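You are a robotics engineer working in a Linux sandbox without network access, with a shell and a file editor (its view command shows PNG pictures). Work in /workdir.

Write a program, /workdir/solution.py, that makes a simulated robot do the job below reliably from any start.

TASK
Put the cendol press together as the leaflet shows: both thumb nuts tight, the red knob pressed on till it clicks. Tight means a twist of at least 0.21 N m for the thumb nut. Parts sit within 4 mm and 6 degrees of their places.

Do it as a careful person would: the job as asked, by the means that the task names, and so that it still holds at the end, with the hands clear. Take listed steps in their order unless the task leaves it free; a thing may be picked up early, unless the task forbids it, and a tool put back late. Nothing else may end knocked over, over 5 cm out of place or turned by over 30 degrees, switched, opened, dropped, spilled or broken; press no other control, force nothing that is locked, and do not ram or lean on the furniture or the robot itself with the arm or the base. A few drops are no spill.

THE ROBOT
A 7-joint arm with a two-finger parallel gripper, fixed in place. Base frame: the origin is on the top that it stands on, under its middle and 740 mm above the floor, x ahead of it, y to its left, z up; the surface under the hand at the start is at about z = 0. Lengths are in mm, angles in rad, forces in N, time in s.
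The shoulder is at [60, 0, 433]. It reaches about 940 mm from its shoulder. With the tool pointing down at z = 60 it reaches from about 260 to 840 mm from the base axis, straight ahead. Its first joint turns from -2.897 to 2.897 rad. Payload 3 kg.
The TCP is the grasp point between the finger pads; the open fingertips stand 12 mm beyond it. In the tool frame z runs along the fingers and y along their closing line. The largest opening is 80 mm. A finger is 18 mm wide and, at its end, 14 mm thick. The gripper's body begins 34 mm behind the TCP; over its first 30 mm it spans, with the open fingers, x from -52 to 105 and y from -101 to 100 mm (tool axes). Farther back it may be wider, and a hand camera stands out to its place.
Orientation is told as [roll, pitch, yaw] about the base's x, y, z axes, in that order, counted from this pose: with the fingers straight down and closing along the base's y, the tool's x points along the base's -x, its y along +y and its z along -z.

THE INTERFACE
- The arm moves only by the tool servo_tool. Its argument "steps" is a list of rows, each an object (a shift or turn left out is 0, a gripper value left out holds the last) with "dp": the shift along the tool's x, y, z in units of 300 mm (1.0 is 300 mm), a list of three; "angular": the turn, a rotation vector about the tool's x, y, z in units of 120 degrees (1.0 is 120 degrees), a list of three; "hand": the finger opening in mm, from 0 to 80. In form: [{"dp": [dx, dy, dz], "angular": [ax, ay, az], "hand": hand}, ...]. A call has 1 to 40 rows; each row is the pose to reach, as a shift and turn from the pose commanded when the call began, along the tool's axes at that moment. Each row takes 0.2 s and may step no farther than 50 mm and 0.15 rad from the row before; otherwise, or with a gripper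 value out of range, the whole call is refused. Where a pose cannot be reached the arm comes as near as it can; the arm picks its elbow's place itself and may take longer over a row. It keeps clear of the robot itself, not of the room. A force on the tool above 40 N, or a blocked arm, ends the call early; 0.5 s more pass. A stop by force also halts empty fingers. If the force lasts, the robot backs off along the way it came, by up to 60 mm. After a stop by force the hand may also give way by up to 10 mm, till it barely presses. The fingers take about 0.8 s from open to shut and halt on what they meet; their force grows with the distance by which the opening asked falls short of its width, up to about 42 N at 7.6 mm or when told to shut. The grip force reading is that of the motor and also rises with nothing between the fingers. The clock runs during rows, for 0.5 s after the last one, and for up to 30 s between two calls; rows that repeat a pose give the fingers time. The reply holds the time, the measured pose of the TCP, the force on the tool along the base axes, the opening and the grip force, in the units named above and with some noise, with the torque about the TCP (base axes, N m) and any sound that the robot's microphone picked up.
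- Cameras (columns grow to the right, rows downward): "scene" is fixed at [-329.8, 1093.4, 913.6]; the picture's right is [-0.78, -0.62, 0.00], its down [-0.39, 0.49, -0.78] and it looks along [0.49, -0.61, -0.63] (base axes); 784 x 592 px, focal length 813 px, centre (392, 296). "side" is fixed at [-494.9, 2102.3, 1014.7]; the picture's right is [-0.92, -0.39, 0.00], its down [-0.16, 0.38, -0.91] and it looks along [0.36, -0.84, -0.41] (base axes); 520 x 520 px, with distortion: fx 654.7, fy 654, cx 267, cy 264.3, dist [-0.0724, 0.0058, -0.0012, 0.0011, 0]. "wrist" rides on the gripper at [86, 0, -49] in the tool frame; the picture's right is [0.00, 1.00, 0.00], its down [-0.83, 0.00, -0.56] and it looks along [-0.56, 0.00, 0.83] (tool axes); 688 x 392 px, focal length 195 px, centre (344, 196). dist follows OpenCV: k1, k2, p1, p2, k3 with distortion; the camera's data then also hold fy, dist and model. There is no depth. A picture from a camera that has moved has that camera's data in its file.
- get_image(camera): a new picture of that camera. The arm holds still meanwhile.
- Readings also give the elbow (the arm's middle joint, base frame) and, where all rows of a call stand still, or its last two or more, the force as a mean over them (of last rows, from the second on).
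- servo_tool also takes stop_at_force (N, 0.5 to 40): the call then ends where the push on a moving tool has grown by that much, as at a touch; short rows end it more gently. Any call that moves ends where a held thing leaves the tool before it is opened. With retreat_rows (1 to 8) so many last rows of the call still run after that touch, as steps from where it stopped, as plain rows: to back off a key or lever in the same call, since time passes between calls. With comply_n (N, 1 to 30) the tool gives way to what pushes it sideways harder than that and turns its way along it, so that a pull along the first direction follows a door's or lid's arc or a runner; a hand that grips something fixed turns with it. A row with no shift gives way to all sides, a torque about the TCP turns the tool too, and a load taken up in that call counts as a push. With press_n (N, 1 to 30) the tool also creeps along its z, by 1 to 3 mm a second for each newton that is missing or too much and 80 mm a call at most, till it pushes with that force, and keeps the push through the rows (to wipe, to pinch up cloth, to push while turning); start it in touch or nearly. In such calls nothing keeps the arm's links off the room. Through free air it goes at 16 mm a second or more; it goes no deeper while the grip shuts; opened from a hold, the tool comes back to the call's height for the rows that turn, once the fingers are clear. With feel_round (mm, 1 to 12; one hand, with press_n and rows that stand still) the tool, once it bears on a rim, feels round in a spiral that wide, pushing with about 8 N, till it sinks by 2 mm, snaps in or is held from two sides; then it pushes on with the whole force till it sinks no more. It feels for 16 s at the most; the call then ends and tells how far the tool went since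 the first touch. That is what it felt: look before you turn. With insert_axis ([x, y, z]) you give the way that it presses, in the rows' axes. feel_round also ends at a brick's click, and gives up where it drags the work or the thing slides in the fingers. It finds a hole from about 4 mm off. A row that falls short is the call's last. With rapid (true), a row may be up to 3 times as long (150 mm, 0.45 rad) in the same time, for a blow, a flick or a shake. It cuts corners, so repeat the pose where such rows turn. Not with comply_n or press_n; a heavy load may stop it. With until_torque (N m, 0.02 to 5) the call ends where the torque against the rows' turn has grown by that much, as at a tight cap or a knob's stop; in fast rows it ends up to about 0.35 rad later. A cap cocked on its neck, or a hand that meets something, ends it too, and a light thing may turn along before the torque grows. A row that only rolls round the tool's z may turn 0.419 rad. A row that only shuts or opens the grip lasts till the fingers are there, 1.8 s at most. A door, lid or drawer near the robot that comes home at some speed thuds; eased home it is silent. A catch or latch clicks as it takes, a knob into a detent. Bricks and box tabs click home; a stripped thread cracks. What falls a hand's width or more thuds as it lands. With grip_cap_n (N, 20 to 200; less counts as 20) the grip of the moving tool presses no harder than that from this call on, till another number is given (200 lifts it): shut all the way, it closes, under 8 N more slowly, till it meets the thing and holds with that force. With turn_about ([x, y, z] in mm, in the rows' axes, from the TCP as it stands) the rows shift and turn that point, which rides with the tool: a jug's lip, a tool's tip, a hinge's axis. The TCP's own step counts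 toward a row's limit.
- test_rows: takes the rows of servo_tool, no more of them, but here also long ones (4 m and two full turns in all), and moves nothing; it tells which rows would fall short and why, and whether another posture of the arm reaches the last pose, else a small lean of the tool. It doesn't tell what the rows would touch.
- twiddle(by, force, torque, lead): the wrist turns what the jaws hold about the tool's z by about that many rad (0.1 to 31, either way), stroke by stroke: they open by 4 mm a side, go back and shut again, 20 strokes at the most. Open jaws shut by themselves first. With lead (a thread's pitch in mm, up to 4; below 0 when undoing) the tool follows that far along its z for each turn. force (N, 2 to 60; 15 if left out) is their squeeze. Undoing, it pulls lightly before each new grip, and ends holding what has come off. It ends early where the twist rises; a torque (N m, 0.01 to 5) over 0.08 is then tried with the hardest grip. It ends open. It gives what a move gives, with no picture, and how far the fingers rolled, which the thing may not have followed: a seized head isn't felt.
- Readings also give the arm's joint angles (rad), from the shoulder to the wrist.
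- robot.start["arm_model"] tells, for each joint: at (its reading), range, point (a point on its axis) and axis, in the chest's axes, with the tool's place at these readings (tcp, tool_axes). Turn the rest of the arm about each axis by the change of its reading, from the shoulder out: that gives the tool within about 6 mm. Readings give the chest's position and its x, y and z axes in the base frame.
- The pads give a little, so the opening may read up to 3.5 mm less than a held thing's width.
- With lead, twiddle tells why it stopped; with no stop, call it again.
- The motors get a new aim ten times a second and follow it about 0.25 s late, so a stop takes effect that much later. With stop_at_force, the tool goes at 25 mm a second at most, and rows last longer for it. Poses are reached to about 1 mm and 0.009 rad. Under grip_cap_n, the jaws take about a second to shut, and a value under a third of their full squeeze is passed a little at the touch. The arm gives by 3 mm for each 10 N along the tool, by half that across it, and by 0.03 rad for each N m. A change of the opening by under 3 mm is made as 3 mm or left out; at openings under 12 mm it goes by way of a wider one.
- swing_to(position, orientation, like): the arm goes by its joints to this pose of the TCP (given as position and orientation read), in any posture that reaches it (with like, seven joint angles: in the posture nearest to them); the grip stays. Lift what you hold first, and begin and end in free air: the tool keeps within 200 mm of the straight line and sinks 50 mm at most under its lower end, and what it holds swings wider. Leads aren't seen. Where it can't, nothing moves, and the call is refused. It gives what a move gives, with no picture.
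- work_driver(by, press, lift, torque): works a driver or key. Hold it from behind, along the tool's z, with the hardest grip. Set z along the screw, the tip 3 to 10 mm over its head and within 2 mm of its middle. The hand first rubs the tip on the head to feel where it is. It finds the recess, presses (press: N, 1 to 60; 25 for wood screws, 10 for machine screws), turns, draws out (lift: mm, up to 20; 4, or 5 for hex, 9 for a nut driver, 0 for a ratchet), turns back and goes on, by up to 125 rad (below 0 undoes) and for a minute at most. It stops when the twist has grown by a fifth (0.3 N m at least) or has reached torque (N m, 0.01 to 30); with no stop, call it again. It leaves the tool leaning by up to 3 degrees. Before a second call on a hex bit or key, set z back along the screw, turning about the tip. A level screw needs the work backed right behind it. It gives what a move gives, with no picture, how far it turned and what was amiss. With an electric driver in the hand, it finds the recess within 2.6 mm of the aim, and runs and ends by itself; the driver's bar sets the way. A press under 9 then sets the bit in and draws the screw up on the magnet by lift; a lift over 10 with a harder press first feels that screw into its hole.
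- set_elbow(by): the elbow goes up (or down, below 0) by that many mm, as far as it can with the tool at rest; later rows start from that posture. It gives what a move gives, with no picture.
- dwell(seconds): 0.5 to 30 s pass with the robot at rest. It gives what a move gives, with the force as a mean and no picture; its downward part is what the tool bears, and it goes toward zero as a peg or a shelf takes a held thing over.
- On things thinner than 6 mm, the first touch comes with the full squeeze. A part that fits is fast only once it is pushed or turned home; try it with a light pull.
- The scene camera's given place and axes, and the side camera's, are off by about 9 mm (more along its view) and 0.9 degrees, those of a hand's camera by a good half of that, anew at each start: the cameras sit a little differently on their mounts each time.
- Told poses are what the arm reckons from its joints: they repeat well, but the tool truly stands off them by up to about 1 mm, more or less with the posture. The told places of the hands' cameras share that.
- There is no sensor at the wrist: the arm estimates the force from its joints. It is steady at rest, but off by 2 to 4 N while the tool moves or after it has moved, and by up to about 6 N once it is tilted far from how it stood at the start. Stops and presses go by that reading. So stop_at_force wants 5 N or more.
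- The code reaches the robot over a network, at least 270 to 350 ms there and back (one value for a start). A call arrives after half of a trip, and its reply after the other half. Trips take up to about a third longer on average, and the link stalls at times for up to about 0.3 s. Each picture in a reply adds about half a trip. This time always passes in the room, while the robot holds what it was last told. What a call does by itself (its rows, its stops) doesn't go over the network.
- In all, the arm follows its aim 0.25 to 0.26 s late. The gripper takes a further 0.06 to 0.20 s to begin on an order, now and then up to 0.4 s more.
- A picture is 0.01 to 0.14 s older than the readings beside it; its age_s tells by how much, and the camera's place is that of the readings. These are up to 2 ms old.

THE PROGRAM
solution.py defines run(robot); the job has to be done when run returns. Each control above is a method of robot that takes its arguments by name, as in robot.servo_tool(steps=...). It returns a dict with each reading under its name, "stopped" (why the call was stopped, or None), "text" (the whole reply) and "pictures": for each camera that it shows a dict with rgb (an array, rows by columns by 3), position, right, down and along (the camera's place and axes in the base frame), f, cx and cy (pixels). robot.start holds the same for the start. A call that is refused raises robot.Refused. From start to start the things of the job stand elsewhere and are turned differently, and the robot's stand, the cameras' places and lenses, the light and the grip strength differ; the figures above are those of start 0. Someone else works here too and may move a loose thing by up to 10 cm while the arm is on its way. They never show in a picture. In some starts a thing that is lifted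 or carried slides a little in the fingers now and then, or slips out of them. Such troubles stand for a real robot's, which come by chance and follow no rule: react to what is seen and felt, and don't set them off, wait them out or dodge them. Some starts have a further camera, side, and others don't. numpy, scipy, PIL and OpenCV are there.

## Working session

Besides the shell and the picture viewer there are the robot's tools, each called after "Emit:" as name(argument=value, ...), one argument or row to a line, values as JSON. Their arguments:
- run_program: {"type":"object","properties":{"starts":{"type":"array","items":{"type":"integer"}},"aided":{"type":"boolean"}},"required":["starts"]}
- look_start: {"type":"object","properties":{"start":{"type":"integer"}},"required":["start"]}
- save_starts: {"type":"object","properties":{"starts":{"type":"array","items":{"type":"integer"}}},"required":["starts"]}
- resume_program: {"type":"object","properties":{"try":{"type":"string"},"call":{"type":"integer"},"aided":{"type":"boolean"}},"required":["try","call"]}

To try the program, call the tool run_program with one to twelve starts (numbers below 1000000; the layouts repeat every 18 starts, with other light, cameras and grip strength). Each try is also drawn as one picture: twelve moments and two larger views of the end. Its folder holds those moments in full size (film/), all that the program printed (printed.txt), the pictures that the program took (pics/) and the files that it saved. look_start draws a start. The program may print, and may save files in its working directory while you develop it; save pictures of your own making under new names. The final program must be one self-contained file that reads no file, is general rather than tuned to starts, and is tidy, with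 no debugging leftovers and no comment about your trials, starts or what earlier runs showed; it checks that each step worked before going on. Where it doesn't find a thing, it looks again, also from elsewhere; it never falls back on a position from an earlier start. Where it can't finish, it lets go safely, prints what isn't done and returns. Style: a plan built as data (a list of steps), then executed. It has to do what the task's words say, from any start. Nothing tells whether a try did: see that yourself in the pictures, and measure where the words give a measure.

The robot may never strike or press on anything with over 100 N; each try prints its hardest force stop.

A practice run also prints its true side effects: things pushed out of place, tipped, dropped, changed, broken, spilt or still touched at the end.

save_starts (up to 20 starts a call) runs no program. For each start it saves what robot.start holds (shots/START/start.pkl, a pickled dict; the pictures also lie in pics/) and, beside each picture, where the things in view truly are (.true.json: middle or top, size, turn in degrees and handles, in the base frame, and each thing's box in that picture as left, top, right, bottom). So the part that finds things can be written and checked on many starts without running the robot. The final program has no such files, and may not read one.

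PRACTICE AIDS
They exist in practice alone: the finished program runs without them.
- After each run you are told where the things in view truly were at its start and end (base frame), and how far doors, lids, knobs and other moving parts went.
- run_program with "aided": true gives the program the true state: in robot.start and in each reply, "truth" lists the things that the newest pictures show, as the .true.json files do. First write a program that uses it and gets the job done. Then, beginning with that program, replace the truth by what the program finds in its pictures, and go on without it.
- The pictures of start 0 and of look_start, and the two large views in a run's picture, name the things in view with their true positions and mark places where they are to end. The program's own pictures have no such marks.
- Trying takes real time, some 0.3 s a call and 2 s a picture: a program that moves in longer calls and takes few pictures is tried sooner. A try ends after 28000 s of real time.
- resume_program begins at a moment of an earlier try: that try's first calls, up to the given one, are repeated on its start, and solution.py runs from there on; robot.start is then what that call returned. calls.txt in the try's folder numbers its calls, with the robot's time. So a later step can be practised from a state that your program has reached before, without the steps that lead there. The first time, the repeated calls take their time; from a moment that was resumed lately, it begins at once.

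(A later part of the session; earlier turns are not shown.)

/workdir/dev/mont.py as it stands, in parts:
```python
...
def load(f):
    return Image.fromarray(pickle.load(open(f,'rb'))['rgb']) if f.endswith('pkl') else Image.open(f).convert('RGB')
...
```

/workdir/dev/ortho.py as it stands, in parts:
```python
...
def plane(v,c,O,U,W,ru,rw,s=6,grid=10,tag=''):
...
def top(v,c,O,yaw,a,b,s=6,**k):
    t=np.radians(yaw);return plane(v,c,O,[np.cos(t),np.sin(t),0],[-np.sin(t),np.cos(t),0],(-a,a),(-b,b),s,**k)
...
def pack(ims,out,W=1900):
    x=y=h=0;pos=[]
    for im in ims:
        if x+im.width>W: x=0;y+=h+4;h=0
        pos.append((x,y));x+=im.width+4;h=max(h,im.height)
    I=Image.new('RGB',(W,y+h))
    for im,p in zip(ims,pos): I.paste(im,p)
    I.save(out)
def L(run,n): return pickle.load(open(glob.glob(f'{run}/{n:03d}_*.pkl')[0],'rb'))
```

Emit:
run_program(
  starts=[14],
  aided=true,
)

```text
start 14: the program ran to its end; ended at 93 s after 55 calls; force stops 0; side effects: none; picture: runs/004_start14/film.png
truly, at the start (base frame, mm): press base middle [321.0, 208.0, 89.0], turned 20.0 degrees; enamel bowl middle [316.0, 462.0, 24.0], turned 83.0 degrees; spacer middle [343.0, 42.0, 41.0], turned -83.0 degrees; spacer middle [363.0, -107.0, 41.0], turned -83.0 degrees; cradle plate middle [257.0, -45.0, 23.0], turned -83.0 degrees; yoke bar middle [184.0, -54.0, 25.0], turned -83.0 degrees; sieve cup middle [221.0, 573.0, 15.0], turned 81.0 degrees; barrel middle [386.0, 558.0, 34.0], turned -99.0 degrees; plunger middle [307.0, 571.0, 78.0], turned -99.0 degrees; barrel lid middle [216.0, 502.0, 12.0], turned -99.0 degrees; thumb nut middle [349.0, -5.0, 12.0], turned -83.0 degrees; thumb nut middle [357.0, -60.0, 12.0], turned -83.0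 degrees; palm knob middle [207.0, 344.0, 16.0], turned 92.0 degrees; draining tray middle [290.0, 491.0, 7.0], turned -99.0 degrees; green napkin middle [288.0, 740.0, 15.0], its own corners [[259.0, 719.0, 1.0], [234.0, 750.0, 30.0], [226.0, 801.0, 3.0], [384.0, 666.0, 1.0]], 29% lying open
truly, at the end (base frame, mm): press base middle [321.0, 208.0, 89.0], turned 20.0 degrees; enamel bowl middle [316.0, 462.0, 24.0], turned 83.0 degrees; spacer middle [343.0, 42.0, 41.0], turned -83.0 degrees; spacer middle [363.0, -107.0, 41.0], turned -83.0 degrees; cradle plate middle [257.0, -45.0, 23.0], turned -83.0 degrees; yoke bar middle [184.0, -54.0, 25.0], turned -83.0 degrees; sieve cup middle [221.0, 573.0, 15.0], turned 81.0 degrees; barrel middle [386.0, 558.0, 34.0], turned -99.0 degrees; plunger middle [307.0, 571.0, 78.0], turned -99.0 degrees; barrel lid middle [216.0, 502.0, 12.0], turned -99.0 degrees; thumb nut middle [349.0, -5.0, 12.0], turned -83.0 degrees; thumb nut middle [357.0, -60.0, 12.0], turned -83.0 degrees; palm knob middle [207.0, 344.0, 16.0], turned 92.0 degrees; draining tray middle [290.0, 491.0, 7.0], turned -99.0 degrees; cendol press leaflet middle [561.0, 192.0, 133.0], turned -87.0 degrees; green napkin middle [288.0, 740.0, 15.0], its own corners [[259.0, 719.0, 1.0], [234.0, 750.0, 30.0], [226.0, 801.0, 3.0], [384.0, 666.0, 1.0]], 29% lying open
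407]  {"joints allow a turn about the tool's z of": [2.618, -3.316]}
down t 81.5 [279.6 360.5 199.9] err [ -0.4   0.5 -20.1] [-0.11  0.02  0.33] F [-1.4, -0.6, 1.0] M [0.05, -0.27, 0.24] w 79.9 0.1 q [1.169, 0.124, -0.136, 2.655, 0.045, 0.368, -0.41]  {"joints allow a turn about the tool's z of": [2.618, -3.316]}
down t 83.1 [279.5 360.3 196.2] err [ -0.5   0.3 -23.8] [-0.11  0.02  0.33] F [-0.5, -0.9, -0.6] M [0.1, 0.01, 0.17] w 79.9 0.1 q [1.168, 0.134, -0.133, 2.653, 0.051, 0.358, -0.414]  {"joints allow a turn about the tool's z of": [2.618, -3.316]}
down t 84.8 [280.  360.3 191.9] err [  0.    0.3 -28.1] [-0.11  0.02  0.33] F [-2.2, -0.3, 0.4] M [0.0, -0.14, 0.14] w 79.9 0.0 q [1.23, 0.152, -0.19, 2.651, 0.084, 0.346, -0.44]  {"joints allow a turn about the tool's z of": [3.142, -3.316]}
down t 86.4 [280.2 360.4 188.2] err [  0.2   0.4 -31.8] [-0.11  0.02  0.33] F [0.3, -1.5, 0.6] M [0.1, 0.07, 0.05] w 79.9 0.2 q [1.227, 0.164, -0.187, 2.649, 0.091, 0.335, -0.445]  {"joints allow a turn about the tool's z of": [3.142, -4.014]}
x t 87.4 [280.1 360.4 188.2] err [  0.1   0.4 -31.8] [-0.11  0.02  0.33] F [0.2, -1.4, 0.5] M [0.08, 0.05, 0.06] w 79.9 0.1 q [1.227, 0.164, -0.187, 2.649, 0.091, 0.335, -0.443]  {"joints allow a turn about the tool's z of": [3.142, -4.014]}
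x t 88.4 [279.5 359.1 188.1] err [ -0.5  -0.9 -31.9] [-0.11  0.02  0.33] F [0.6, -1.4, 0.5] M [0.19, 0.13, 0.03] w 79.9 0.0 q [1.227, 0.162, -0.187, 2.653, 0.091, 0.333, -0.445]  {"joints allow a turn about the tool's z of": [3.142, -4.014]}
x t 89.4 [279.5 359.2 188.2] err [ -0.5  -0.8 -31.8] [-0.11  0.02  0.33] F [0.7, -1.4, 0.4] M [0.17, 0.14, 0.03] w 79.9 0.0 q [1.227, 0.162, -0.187, 2.653, 0.091, 0.333, -0.445]  {"joints allow a turn about the tool's z of": [3.142, -4.014]}
x t 90.4 [279.5 359.2 188.2] err [ -0.5  -0.8 -31.8] [-0.11  0.02  0.33] F [0.8, -1.3, 0.7] M [0.17, 0.15, 0.03] w 79.9 0.1 q [1.227, 0.162, -0.187, 2.653, 0.091, 0.333, -0.445]  {"joints allow a turn about the tool's z of": [3.142, -4.014]}
x t 91.4 [279.3 358.2 188.2] err [ -0.7  -1.8 -31.8] [-0.11  0.02  0.33] F [1.3, -1.1, 0.5] M [0.14, 0.22, 0.09] w 79.9 0.0 q [1.225, 0.161, -0.187, 2.656, 0.091, 0.332, -0.445]  {"joints allow a turn about the tool's z of": [3.142, -4.014]}
x t 92.5 [279.4 358.3 188.3] err [ -0.6  -1.7 -31.7] [-0.11  0.02  0.33] F [1.3, -1.1, 0.4] M [0.14, 0.22, 0.09] w 79.9 0.1 q [1.225, 0.161, -0.187, 2.656, 0.091, 0.332, -0.445]  {"joints allow a turn about the tool's z of": [3.142, -4.014]}
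```

```bash
cd /workdir && sed 's/{.*//' runs/004_start14/printed.txt | cut -c1-200 | sed -n '1,5p;14,32p'; python3 dev/ba.py runs/004_start14 | tail -3; cat > /tmp/a.py <<'E'
import sys; sys.path.insert(0,'/workdir/dev')
from ortho import *
r='runs/004_start14';c=np.load(r+'/cal.npy')
ims=[]
for n,ax,off in ((0,0,0),(2,0,0),(1,1,90),(3,1,-45)):
    v=L(r,n);R=v['R']
    d=v['position']-v['p']
    print(R.T@d)
    if ax==1: off=90 if R[:,0]@d>0 else -45
    ims.append(plane(v,np.zeros(6),v['p']+R[:,0]*off,R[:,ax],-R[:,2],(-130,130),(-30,170),3.6))
pack(ims,'v/m.png')
pack([top(L(r,n),c,[100,0,100],-90,260,90,3.5,grid=20) for n in (4,5,6)],'v/m2.png')
E
python3 /tmp/a.py
```

```text
34.137851431664544
go t 2.1 [270.5 639.8 429.6] err [ 0.5 -0.2 -0.4] [-0.11  0.11  0.  ] F [-0.5, -3.8, 0.4] M [0.34, -0.13, 0.1] w 79.9 0.1 q [1.429, 0.401, -0.215, 1.532, 0.091, 1.22, 1.201]  
go t 3.9 [270.  640.  431.3] err [0.  0.  1.3] [ 0.24 -0.17  0.11] F [2.2, -0.5, 2.0] M [-0.39, 0.23, 0.22] w 79.9 0.1 q [1.34, 0.175, -0.087, 2.042, 0.51, 0.391, 0.836]  
go t 7.8 [269.5 640.1 429.1] err [-0.5  0.1 -0.9] [-0.05 -0.24  0.02] F [2.5, 0.2, 0.8] M [-0.21, 0.15, 0.27] w 79.9 0.0 q [1.22, 0.176, 0.038, 2.044, 0.457, 0.384, -0.696]  
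go t 11.8 [270.8 639.8 429.8] err [ 0.8 -0.2 -0.2] [-0.05  0.29  0.02] F [1.5, -0.5, -0.3] M [-0.04, 0.12, 0.21] w 79.9 0.0 q [0.997, 0.182, 0.264, 2.047, 0.386, 0.379, -2.218]  
go t 46.6 [300.7 350.6 260.1] err [0.7 0.6 0.1] [ 0.11 -0.   -0.62] F [-0.4, -1.5, 1.7] M [0.11, -0.1, 0.13] w 79.9 0.0 q [1.157, -0.049, -0.19, 2.644, -0.016, 0.543, -0.579]  
go t 48.6 [320.  329.8 230.2] err [ 0.  -0.2  0.2] [ 0.17 -0.03  0.21] F [-0.5, -1.1, 1.5] M [-0.06, 0.15, 0.13] w 79.9 0.0 q [1.119, 0.024, -0.213, 2.667, 0.016, 0.447, -0.508]  
go t 49.8 [319.8 330.  230.4] err [-0.2  0.   0.4] [ 0.17 -0.03  0.21] F [-0.7, -1.2, 2.0] M [-0.07, 0.15, 0.14] w 79.9 0.0 q [1.121, 0.024, -0.213, 2.667, 0.016, 0.449, -0.508]  
go t 51.0 [320.7 329.8 230.3] err [ 0.7 -0.2  0.3] [-0.28  0.05 -0.3 ] F [-1.2, -2.4, 2.4] M [0.17, -0.09, 0.04] w 79.9 0.0 q [1.119, 0.028, -0.215, 2.66, 0.007, 0.459, -0.494]  
go t 52.2 [319.7 330.  229.2] err [-0.3  0.  -0.8] [ 0.23 -0.04  0.21] F [1.3, -1.6, 1.2] M [0.12, 0.02, 0.33] w 79.9 0.0 q [1.119, 0.028, -0.213, 2.667, 0.017, 0.445, -0.51]  
dwell t 54.0 [319.7 330.  229.1] err [-0.3  0.  -0.9] [ 0.23 -0.04  0.21] F [1.0, -1.8, 1.5] M [0.13, 0.0, 0.33] w 79.9 0.1 q [1.119, 0.028, -0.213, 2.667, 0.016, 0.445, -0.508]  
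dwell t 55.9 [319.7 330.  229.1] err [-0.3  0.  -0.9] [ 0.23 -0.04  0.21] F [1.1, -1.6, 1.3] M [0.12, 0.01, 0.33] w 79.9 0.2 q [1.119, 0.028, -0.213, 2.667, 0.016, 0.445, -0.508]  
go t 57.1 [319.7 330.1 200.3] err [-0.3  0.1  0.3] [-0.28  0.05 -0.3 ] F [1.2, -2.1, 2.2] M [0.21, 0.15, 0.06] w 79.9 0.0 q [1.114, 0.12, -0.197, 2.658, 0.058, 0.37, -0.527]  
go t 58.3 [319.7 329.9 200.4] err [-0.3 -0.1  0.4] [ 0.17 -0.03  0.21] F [1.1, -2.8, 1.7] M [0.21, 0.15, 0.14] w 79.9 0.1 q [1.11, 0.119, -0.192, 2.663, 0.068, 0.358, -0.546]  
go t 59.5 [320.6 329.8 199.3] err [ 0.6 -0.2 -0.7] [ 0.17 -0.03  0.21] F [-0.2, -1.1, 1.7] M [0.06, -0.1, 0.16] w 79.9 0.0 q [1.107, 0.124, -0.192, 2.662, 0.072, 0.356, -0.55]  
go t 60.8 [319.9 330.1 200.3] err [-0.1  0.1  0.3] [-0.34  0.06 -0.3 ] F [-0.4, -0.7, -0.4] M [0.05, -0.13, 0.06] w 79.9 0.0 q [1.114, 0.12, -0.195, 2.658, 0.058, 0.37, -0.527]  
dwell t 62.6 [319.8 330.  200.2] err [-0.2  0.   0.2] [-0.34  0.06 -0.3 ] F [-0.3, -0.9, -0.3] M [0.04, -0.12, 0.06] w 79.9 0.1 q [1.114, 0.12, -0.195, 2.658, 0.058, 0.37, -0.527]  
dwell t 64.5 [319.8 330.  200.2] err [-0.2  0.   0.2] [-0.34  0.06 -0.3 ] F [-0.3, -0.5, -0.4] M [0.02, -0.11, 0.06] w 79.9 0.0 q [1.114, 0.12, -0.195, 2.658, 0.058, 0.37, -0.527]  
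go t 65.9 [280.1 360.5 220.1] err [0.1 0.5 0.1] [ 0.23 -0.04  0.21] F [1.7, -0.5, -2.0] M [0.07, 0.06, 0.03] w 79.9 0.0 q [1.175, 0.061, -0.148, 2.66, 0.024, 0.419, -0.396]  
go t 67.2 [280.3 359.5 220. ] err [ 0.3 -0.5  0. ] [-0.11  0.02 -0.24] F [2.1, -1.2, -1.3] M [0.07, 0.09, 0.1] w 79.9 0.0 q [1.175, 0.061, -0.15, 2.658, 0.021, 0.426, -0.387]  
go t 68.4 [280.  360.3 219.8] err [ 0.   0.3 -0.2] [-0.11  0.02 -0.24] F [-0.9, -0.9, 0.8] M [-0.04, -0.18, 0.21] w 79.9 0.0 q [1.175, 0.063, -0.148, 2.656, 0.021, 0.426, -0.386]  
go t 69.6 [280.  360.3 219.8] err [ 0.   0.3 -0.2] [-0.11  0.02  0.33] F [-0.3, -0.5, -0.5] M [-0.08, -0.18, 0.2] w 79.9 0.1 q [1.175, 0.063, -0.148, 2.656, 0.021, 0.426, -0.394]  
dwell t 71.5 [280.  360.3 219.8] err [ 0.   0.3 -0.2] [-0.11  0.02  0.33] F [0.1, -0.6, -0.4] M [-0.08, -0.13, 0.2] w 79.9 0.0 q [1.175, 0.063, -0.148, 2.656, 0.021, 0.426, -0.394]  
dwell t 73.3 [280.  360.3 219.8] err [ 0.   0.3 -0.2] [-0.11  0.02  0.33] F [-0.1, -0.7, -0.3] M [-0.06, -0.15, 0.21] w 79.9 0.1 q [1.175, 0.063, -0.148, 2.656, 0.021, 0.426, -0.394]  
[  2.895  -5.855 -13.53 ] [ 0.327 -0.039  0.18 ] [ 0.008 -0.001] 289 0.18955738850864848
[  3.013  -5.928 -13.362] [ 0.315 -0.056  0.172] [0.008] 289 0.18571046729194163
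[  3.434  -6.514 -10.169] [ 0.259 -0.095  0.172] [] 289 0.18500092069648227
[-18.731 375.586 -55.823]
[  15.415 -376.409  -58.927]
[-376.464  -19.09   -59.542]
[375.497  18.619 -59.692]
```

View /workdir/v/m.png

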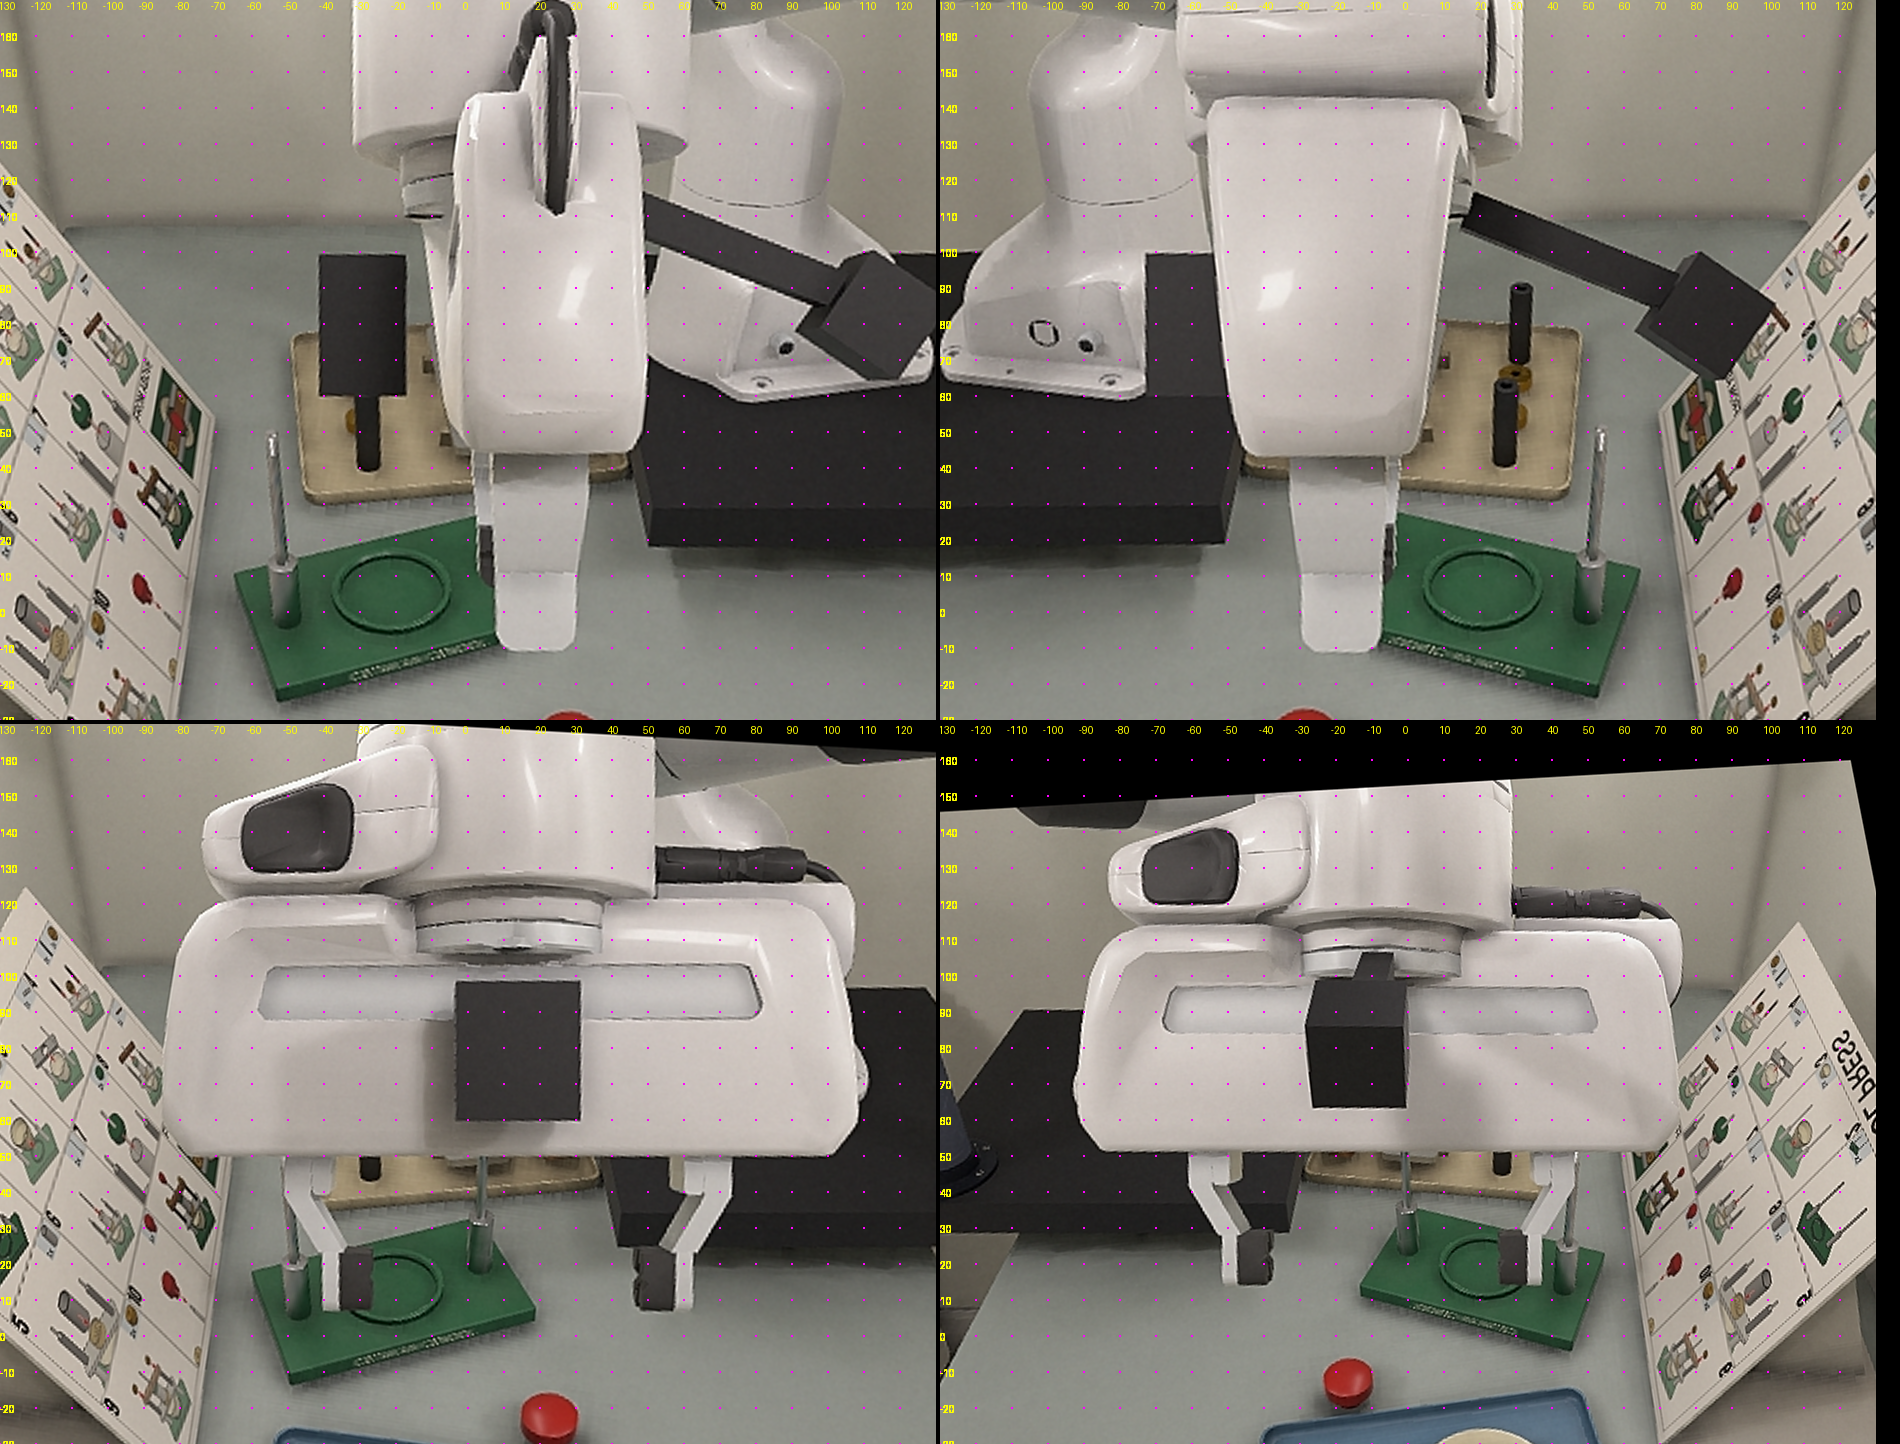

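```bash
cd /workdir && mkdir -p src && cat > src/a_geometry.py <<'E'
"""Assemble the cendol press.

The hand camera is calibrated on the spot, the parts are found by fitting their edges to its
pictures, and every move is checked against a model of what stands on the table. The job itself
is the list PLAN at the end of the file. Lengths are in mm; poses are 4 x 4 matrices.
"""
from dataclasses import dataclass, field
from functools import lru_cache
from itertools import product

import cv2
import numpy as np
from scipy.spatial.transform import Rotation

# ------------------------------------------------------------------------------------ geometry

UP = np.array([0.0, 0.0, 1.0])


class Trouble(Exception):
    """A step did not go as it should."""


def shift(x=0.0, y=0.0, z=0.0):
    pose = np.eye(4)
    pose[:3, 3] = x, y, z
    return pose


def turn(x=0.0, y=0.0, z=0.0):
    """The pose that turns by a rotation vector in degrees."""
    pose = np.eye(4)
    pose[:3, :3] = cv2.Rodrigues(np.radians([x, y, z]))[0]
    return pose


def nudge(six):
    """A small motion from three shifts and three turns in degrees."""
    return shift(*six[:3]) @ turn(*six[3:])


def inverse(pose):
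    back = np.eye(4)
    back[:3, :3] = pose[:3, :3].T
    back[:3, 3] = -pose[:3, :3].T @ pose[:3, 3]
    return back


def apply(pose, points):
    return np.asarray(points, float) @ pose[:3, :3].T + pose[:3, 3]


def rotation_vector(pose):
    return Rotation.from_matrix(pose[:3, :3]).as_rotvec()


def heading(pose):
    return np.degrees(np.arctan2(pose[1, 0], pose[0, 0]))


def lean(pose):
    return np.degrees(np.arccos(np.clip(pose[2, 2], -1, 1)))


def wrap(degrees, period=360.0):
    return (degrees + period / 2) % period - period / 2


def length(vectors):
    return np.linalg.norm(vectors, axis=-1)


def unit(vectors):
    return vectors / np.maximum(length(vectors), 1e-9)[..., None]


def apart(a, b):
    """The level distance between two poses."""
    return length(a[:2, 3] - b[:2, 3])


def ring(radius, z, count):
    angle = (np.arange(count) + 0.5) * 2 * np.pi / count
    return np.c_[radius * np.cos(angle), radius * np.sin(angle), np.full(count, float(z))]


class Box:
    """A solid block, given by its spans in the axes of `pose`."""

    def __init__(self, x, y, z, pose=np.eye(4)):
        spans = np.array([x, y, z], float)
        self.half = abs(spans[:, 1] - spans[:, 0]) / 2
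        self.pose = pose @ shift(*spans.mean(1))
        self.back = inverse(self.pose)

    def distance(self, points):
        beyond = abs(apply(self.back, points)) - self.half
        return length(np.maximum(beyond, 0)) + np.minimum(beyond.max(-1), 0)

    def skin(self, step):
        axes = [np.linspace(-h, h, int(np.ceil(2 * h / step)) + 1) for h in self.half]
        grid = np.stack(np.meshgrid(*axes), -1).reshape(-1, 3)
        return apply(self.pose, grid[(abs(grid) > self.half - 1e-6).any(1)])


class Tube:
    """An upright cylinder, with a bore if one is given."""

    def __init__(self, radius, z, bore=0.0, x=0.0, y=0.0):
        self.radius, self.bore, self.z = radius, bore, z
        self.axis = np.array([x, y, 0.0])

    def distance(self, points):
        out = np.hypot(points[..., 0] - self.axis[0], points[..., 1] - self.axis[1])
        side = np.maximum(out - self.radius, self.bore - out if self.bore else -np.inf)
        end = np.maximum(self.z[0] - points[..., 2], points[..., 2] - self.z[1])
        return (np.hypot(np.maximum(side, 0), np.maximum(end, 0))
                + np.minimum(np.maximum(side, end), 0))

    def skin(self, step):
        count = max(6, int(2 * np.pi * self.radius / step))
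        levels = np.linspace(*self.z, int(np.ceil((self.z[1] - self.z[0]) / step)) + 1)
        return np.vstack([ring(self.radius, z, count) for z in levels]) + self.axis


E
cat > src/c_kinematics.py <<'E'
# ------------------------------------------------------------------------------- the arm's build

SHOULDER = np.array([60.0, 0.0, 433.0])
UPPER_ARM = np.array([82.5, 0.0, 316.0])
FOREARM = np.array([-82.5, 0.0, 384.0])
WRIST_TO_TCP = np.array([-88.0, 0.0, 207.0])
JOINT_RANGE = np.array([[-2.862, 2.862], [-1.728, 1.728], [-2.862, 2.862], [0.105, 3.037],
                        [-2.862, 2.862], [-0.576, 3.124], [-3.648, 2.077]])
JOINT_EASE = np.array([0.6, 0.4, 0.6, 0.16, 0.6, 0.25, 0.5])
DOWN = turn(y=180)


def about(axis, angles):
    """Rotation matrices about y or z."""
    a, b = {"z": (0, 1), "y": (2, 0)}[axis]
    matrices = np.tile(np.eye(3), np.shape(angles) + (1, 1))
    matrices[..., a, a] = matrices[..., b, b] = np.cos(angles)
    matrices[..., b, a] = np.sin(angles)
    matrices[..., a, b] = -np.sin(angles)
    return matrices


def forward(joints):
    """The tool's pose, and spheres (centre, radius) that cover the forearm and the wrist."""
    upper = about("z", joints[0]) @ about("y", joints[1]) @ about("z", joints[2])
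    fore = upper @ about("y", joints[3])
    last = fore @ about("z", joints[4]) @ about("y", joints[5])
    wrist = SHOULDER + upper @ UPPER_ARM + fore @ FOREARM
    pose = shift(*(wrist + last @ WRIST_TO_TCP))
    pose[:3, :3] = last @ about("z", joints[6])
    spheres = [[*(wrist - back * fore[:, 2] + side * last[:, 1]), radius]
               for back, side, radius in ((0, 0, 58), (0, 70, 55), (70, 80, 45), (140, 60, 45),
                                          (210, 20, 58), (0, -70, 55), (70, -80, 45))]
    spheres += [[*apply(pose, (0, 0, -back)), 54] for back in (165, 205, 245)]
    return pose, np.array(spheres)


def postures(pose):
    """Joint angles that reach a pose, with the strain of each, the easiest first."""
    q7 = np.tile(np.linspace(*JOINT_RANGE[6], 240), 2)
    branch = np.repeat([1, -1], 240)
    last = pose[:3, :3] @ about("z", -q7)
    span = pose[:3, 3] - last @ WRIST_TO_TCP - SHOULDER
    a, b = length(UPPER_ARM), length(FOREARM)
    kink = np.arctan2(UPPER_ARM[0], UPPER_ARM[2]) - np.arctan2(FOREARM[0], FOREARM[2])
    with np.errstate(invalid="ignore"):
        q4 = kink + np.arccos((length(span) ** 2 - a * a - b * b) / (2 * a * b))
        in_fore = about("y", -q4) @ UPPER_ARM + FOREARM
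        in_last = np.einsum("nji,nj->ni", last, span)
        q6 = (branch * np.arccos(in_fore[:, 2] / np.hypot(in_last[:, 0], in_last[:, 2]))
              - np.arctan2(in_last[:, 0], in_last[:, 2]))
    bent = np.einsum("nij,nj->ni", about("y", q6), in_last)
    q5 = wrap(np.arctan2(0, in_fore[:, 0]) - np.arctan2(bent[:, 1], bent[:, 0]), 2 * np.pi)
    upper = last @ about("y", -q6) @ about("z", -q5) @ about("y", -q4)
    found = []
    for sign in (1, -1):
        found.append(np.c_[np.arctan2(sign * upper[:, 1, 2], sign * upper[:, 0, 2]),
                           sign * np.arccos(np.clip(upper[:, 2, 2], -1, 1)),
                           np.arctan2(sign * upper[:, 2, 1], -sign * upper[:, 2, 0]),
                           q4, q5, wrap(q6, 2 * np.pi), q7])
    joints = np.vstack(found)
    sideways = np.tile(upper @ UPPER_ARM @ unit(np.cross(UP, pose[:3, 3] - SHOULDER)), 2)
    room = np.minimum(joints - JOINT_RANGE[:, 0], JOINT_RANGE[:, 1] - joints)
    strain = (4 * (np.maximum(1 - room / JOINT_EASE, 0) ** 2).sum(1) + (sideways / 90) ** 2
              + 0.1 * joints[:, 2] ** 2 + 0.15 * joints[:, 4] ** 2)
    raised = np.tile((upper @ UPPER_ARM)[:, 2], 2) > -40
    good = np.flatnonzero((room > 0.02).all(1) & raised & (abs(sideways) < 190))
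    good = good[np.argsort(strain[good])]
    return joints[good], strain[good]


def easiest_posture(poses):
    """The posture at the first pose from which the arm best passes through the others."""
    start, strain = (values[:40] for values in postures(poses[0]))
    at = start
    for pose in poses[1:]:
        joints, later = postures(pose)
        if not len(joints) or not len(at):
            return None, np.inf
        change = (at[:, None] - joints) * (0.3, 1, 0.3, 0, 1, 0, 1)
        cost = later + 2 * (change ** 2).sum(-1)
        at, strain = joints[cost.argmin(1)], np.maximum(strain, cost.min(1))
    return (start[strain.argmin()], strain.min()) if len(start) else (None, np.inf)


@lru_cache(maxsize=None)
def hand_solids(opening):
    """The hand with its camera and fingers, in the tool's axes."""
    solids = [Box((-21, 21), (-102, 102), (-34, -50)), Box((-25, 25), (-104, 104), (-50, -72)),
              Box((-31, 31), (-102, 102), (-72, -112)), Box((-48, 48), (-98, 98), (-112, -150)),
              Box((-56, -22), (-18, 18), (-43, -85)),
              Box((0, 66), (-5, 5), (-5, 5), shift(31, 0, -97) @ turn(y=-23)),
              Box((-13, 13), (-13, 13), (-13, 13), shift(98, 0, -67) @ turn(y=-34))]
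    for side in (-1, 1):
        face = side * opening / 2
        solids += [Box((-9, 9), (face, face + side * 14), (12, -6)),
                   Box((-10, 10), (face + side * 9, face + side * 20), (-6, -14)),
                   Box((-11, 11), (face + side * 13, face + side * 26), (-14, -34))]
    return solids


@lru_cache(maxsize=None)
def hand_skin(opening):
    return np.vstack([solid.skin(5 if solid.half.max() < 40 else 8 if solid.pose[2, 3] > -70 else 14)
                      for solid in hand_solids(opening)])


E
cat > /tmp/a.py <<'E'
exec(open('src/a_geometry.py').read()+open('src/c_kinematics.py').read())
np.set_printoptions(precision=2,suppress=True,linewidth=170)
import time
print(forward([0.394, 0.007, 0.002, 2.4, 0.0, 0.735, 0.396]),len(hand_skin(80)))
for r in (180,200,229,245,260,280,300,330,360):
    for z in (25,100,185,205,260,300):
        t=time.time()
        q,s=postures(shift(60+r,0,z)@turn(z=45)@DOWN)
        if len(q):
            up=about("z", q[0][0]) @ about("y", q[0][1]) @ about("z", q[0][2])
            print(r,z,q[0],round(s[0],2),up@UPPER_ARM,abs(forward(q[0])[0][:3,3]-(60+r,0,z)).max()<1e-6)
        else: print(r,z,None)
print(time.time()-t)
E
python3 /tmp/a.py
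```

```text
(array([[ -1.  ,   0.  ,  -0.  , 513.22],
       [  0.  ,   1.  ,  -0.  , 189.49],
       [  0.  ,  -0.  ,  -1.  , 311.71],
       [  0.  ,   0.  ,   0.  ,   1.  ]]), array([[432.11, 155.57, 518.75,  58.  ],
       [405.11, 220.16, 518.75,  55.  ],
       [357.96, 211.28, 570.69,  45.  ],
       [322.39, 174.73, 622.64,  45.  ],
       [294.53, 119.73, 674.59,  58.  ],
       [459.11,  90.99, 518.74,  55.  ],
       [419.68,  63.66, 570.69,  45.  ],
       [513.28, 189.51, 476.71,  54.  ],
       [513.3 , 189.52, 516.71,  54.  ],
       [513.32, 189.52, 556.71,  54.  ]])) 2790
180 25 [-0.53  0.71  0.2   2.71 -2.67  0.29  1.53] 4.67 [ 238.65 -120.04  187.88] True
180 100 [-0.59  0.38  0.23  2.87 -2.45  0.13  1.29] 2.33 [170.28 -92.13 263.02] True
180 185 [ 1.8  -0.18 -1.52  2.94  2.43 -0.28 -2.95] 2.16 [ 92.26 -32.68 311.58] True
180 205 [-1.45 -0.23  1.2   2.93 -2.49 -0.36  1.48] 2.58 [ 71.12  52.99 314.32] True
180 260 [-0.82 -0.33  0.65  2.88 -2.77 -0.55  1.84] 8.88 [  9.49  62.42 320.43] True
180 300 None
200 25 [-0.51  0.7   0.2   2.66 -2.61  0.25  1.48] 3.96 [ 240.59 -114.93  188.6 ] True
200 100 [-0.49  0.39  0.16  2.82 -2.39  0.09  1.26] 1.84 [178.05 -80.21 261.77] True
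200 185 [-1.2   0.23  1.47  2.89  2.34 -0.32 -2.88] 1.39 [105.24 -44.79 305.91] True
200 205 [-1.64 -0.26  1.4   2.88 -2.43 -0.4   1.43] 2.18 [ 85.82  61.76 309.  ] True
200 260 [-0.93 -0.28  0.77  2.82 -2.77 -0.55  1.86] 9.11 [ 27.79  58.72 320.07] True
200 300 None
229 25 [ 0.46  0.7  -0.17  2.6   2.51  0.19 -2.98] 3.02 [244.77 105.6  188.68] True
229 100 [-0.31  0.4   0.02  2.75 -2.32  0.01  1.24] 1.27 [190.42 -59.35 258.61] True
229 185 [ 1.02  0.27 -1.25  2.8  -2.35 -0.36  1.38] 1.47 [123.53  51.14 297.97] True
229 205 [ 1.27  0.27 -1.48  2.78 -2.45 -0.42  1.5 ] 2.6 [105.35  61.86 302.88] True
229 260 [-1.09 -0.2   0.97  2.72 -2.83 -0.56  1.96] 10.76 [ 52.21  46.7  318.99] True
229 300 None
245 25 [ 0.42  0.7  -0.15  2.56  2.47  0.15 -2.95] 2.54 [248.6   96.91 188.33] True
245 100 [-0.2   0.42 -0.07  2.7  -2.28 -0.04  1.24] 1.05 [197.82 -45.6  255.83] True
245 185 [ 0.93  0.29 -1.14  2.74 -2.37 -0.38  1.43] 1.66 [133.17  53.44 293.38] True
245 205 [ 1.15  0.27 -1.34  2.73 -2.47 -0.44  1.55] 2.86 [115.69  61.04 299.25] True
245 260 None
245 300 None
260 25 [ 0.01  0.74 -0.01  2.88 -0.01 -0.47 -0.77] 1.39 [273.56   1.2  178.4 ] True
260 100 [ 0.49  0.5  -0.7   2.92 -1.09 -0.35  0.14] 0.82 [206.72  50.76 247.69] True
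260 185 [ 0.86  0.31 -1.06  2.68 -2.4  -0.4   1.48] 1.91 [141.96  54.87 288.96] True
260 205 [-1.05  0.29  1.24  2.68  2.48 -0.46 -3.14] 3.17 [125.27 -62.39 295.09] True
260 260 None
260 300 None
280 25 [ 0.01  0.72 -0.01  2.84 -0.01 -0.41 -0.77] 0.46 [269.85   0.95 183.97] True
280 100 [-0.28  0.43  0.49  2.89  1.02 -0.23 -1.61] 0.22 [199.92 -16.5  257.73] True
280 185 [-0.79  0.34  0.97  2.61  2.42 -0.43 -3.1 ] 2.34 [153.42 -57.66 282.49] True
280 205 [-0.95  0.32  1.13  2.61  2.48 -0.48 -3.17] 3.69 [137.79 -65.03 288.87] True
280 260 None
280 300 [ 0.6  -0.82 -0.78  3.02 -0.7   0.92 -0.29] 6.15 [-125.02 -156.    258.26] True
300 25 [ 0.    0.7  -0.01  2.79 -0.01 -0.35 -0.77] 0.05 [267.15   0.71 187.87] True
300 100 [-0.1   0.39  0.27  2.88  0.72 -0.15 -1.35] 0.09 [193.66   2.84 262.97] True
300 185 [-1.19 -0.21  1.44  2.97  0.83  0.29 -1.35] 2.54 [ 55.24  82.64 311.1 ] True
300 205 [ 0.89 -0.29 -1.13  2.99 -0.77  0.38 -0.27] 3.17 [ 22.05 -91.34 312.78] True
300 260 [ 0.39 -0.46 -0.51  3.02 -0.41  0.58 -0.51] 3.62 [-55.95 -66.27 314.87] True
300 300 [ 0.02 -0.57 -0.02  3.   -0.02  0.71 -0.77] 2.37 [-101.68   -3.36  310.34] True
330 25 [ 0.    0.69 -0.01  2.72 -0.01 -0.27 -0.77] 0.0 [264.85   0.35 191.1 ] True
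330 100 [-0.    0.38 -0.    2.85 -0.02 -0.09 -0.77] 0.0 [192.73  -0.35 263.66] True
330 185 [ 0.4  -0.01 -0.4   2.94 -0.02  0.21 -0.77] 0.56 [ 79.78  -1.55 316.69] True
330 205 [ 0.05 -0.1  -0.05  2.94 -0.02  0.29 -0.77] 0.7 [ 51.55  -1.87 322.49] True
330 260 [ 0.02 -0.32 -0.03  2.94 -0.02  0.52 -0.77] 0.61 [-20.75  -2.74 325.92] True
330 300 [ 0.02 -0.45 -0.02  2.91 -0.02  0.68 -0.77] 0.2 [-63.96  -3.3  320.25] True
360 25 [ 0.    0.69 -0.    2.65 -0.01 -0.19 -0.77] 0.0 [264.42   0.02 191.69] True
360 100 [-0.    0.4  -0.    2.77 -0.02 -0.02 -0.77] 0.0 [198.    -0.64 259.73] True
360 185 [-0.08  0.05  0.08  2.84 -0.02  0.25 -0.77] 0.0 [ 98.52  -1.72 311.37] True
360 205 [ 0.19 -0.03 -0.19  2.85 -0.02  0.32 -0.77] 0.0 [ 73.87  -2.   318.12] True
360 260 [ 0.03 -0.23 -0.04  2.85 -0.02  0.52 -0.77] 0.0 [  9.82  -2.76 326.43] True
360 300 [ 0.03 -0.35 -0.03  2.82 -0.02  0.67 -0.77] 0.0 [-29.91  -3.27 325.2 ] True
0.0007750988006591797
```

View /workdir/v/m2.png

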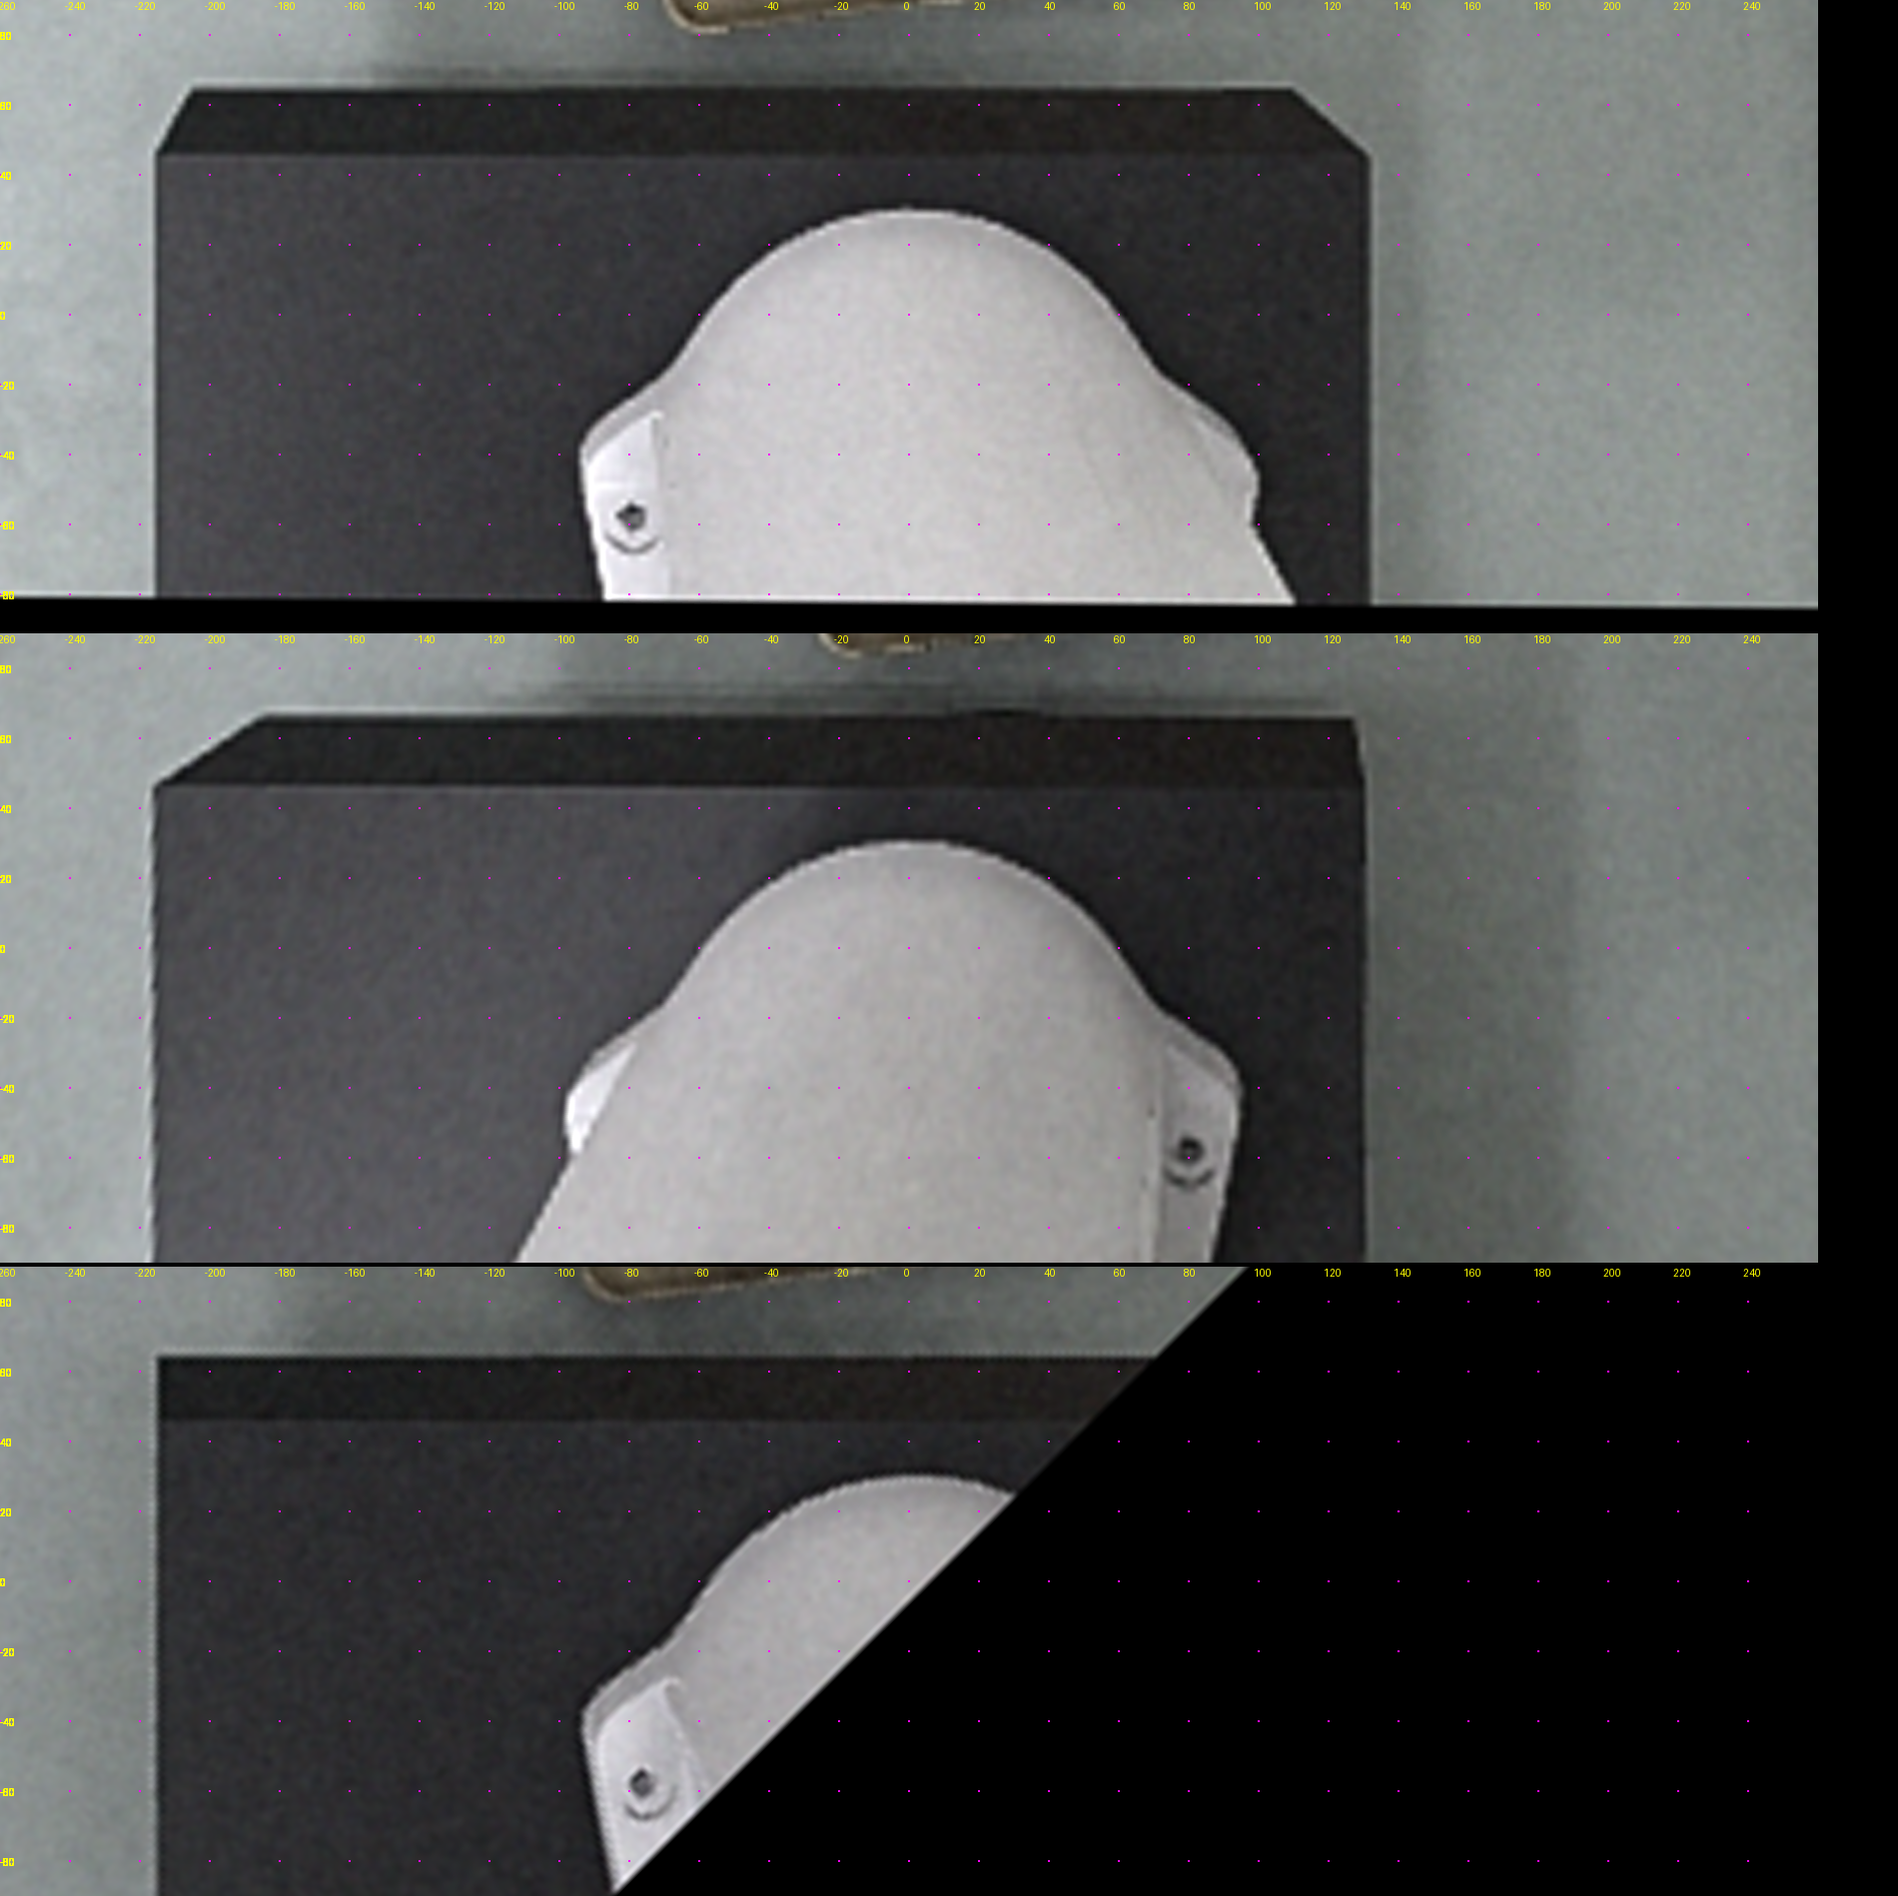

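```bash
cd /workdir && cat > /tmp/a.py <<'E'
import sys; sys.path.insert(0,'/workdir/dev')
from ortho import *
r='runs/003_start7';c=np.load(r+'/cal.npy')
pack([top(L(r,17),c,[209,-194,19],-135,130,140,3),top(L(r,16),c,[209,-194,14],-135,130,140,3),top(L(r,31),c,[583,176,14],-141,140,140,2.5),top(L(r,31),c,[555,100,45],0,60,60,5),side(L(r,25),c,[502,186],32,(-5,35),8,grid=5),side(L(r,15),c,[315,-194],12,(-5,35),8,grid=5)],'v/m.png')
E
python3 /tmp/a.py
```

```text
(no output)
```

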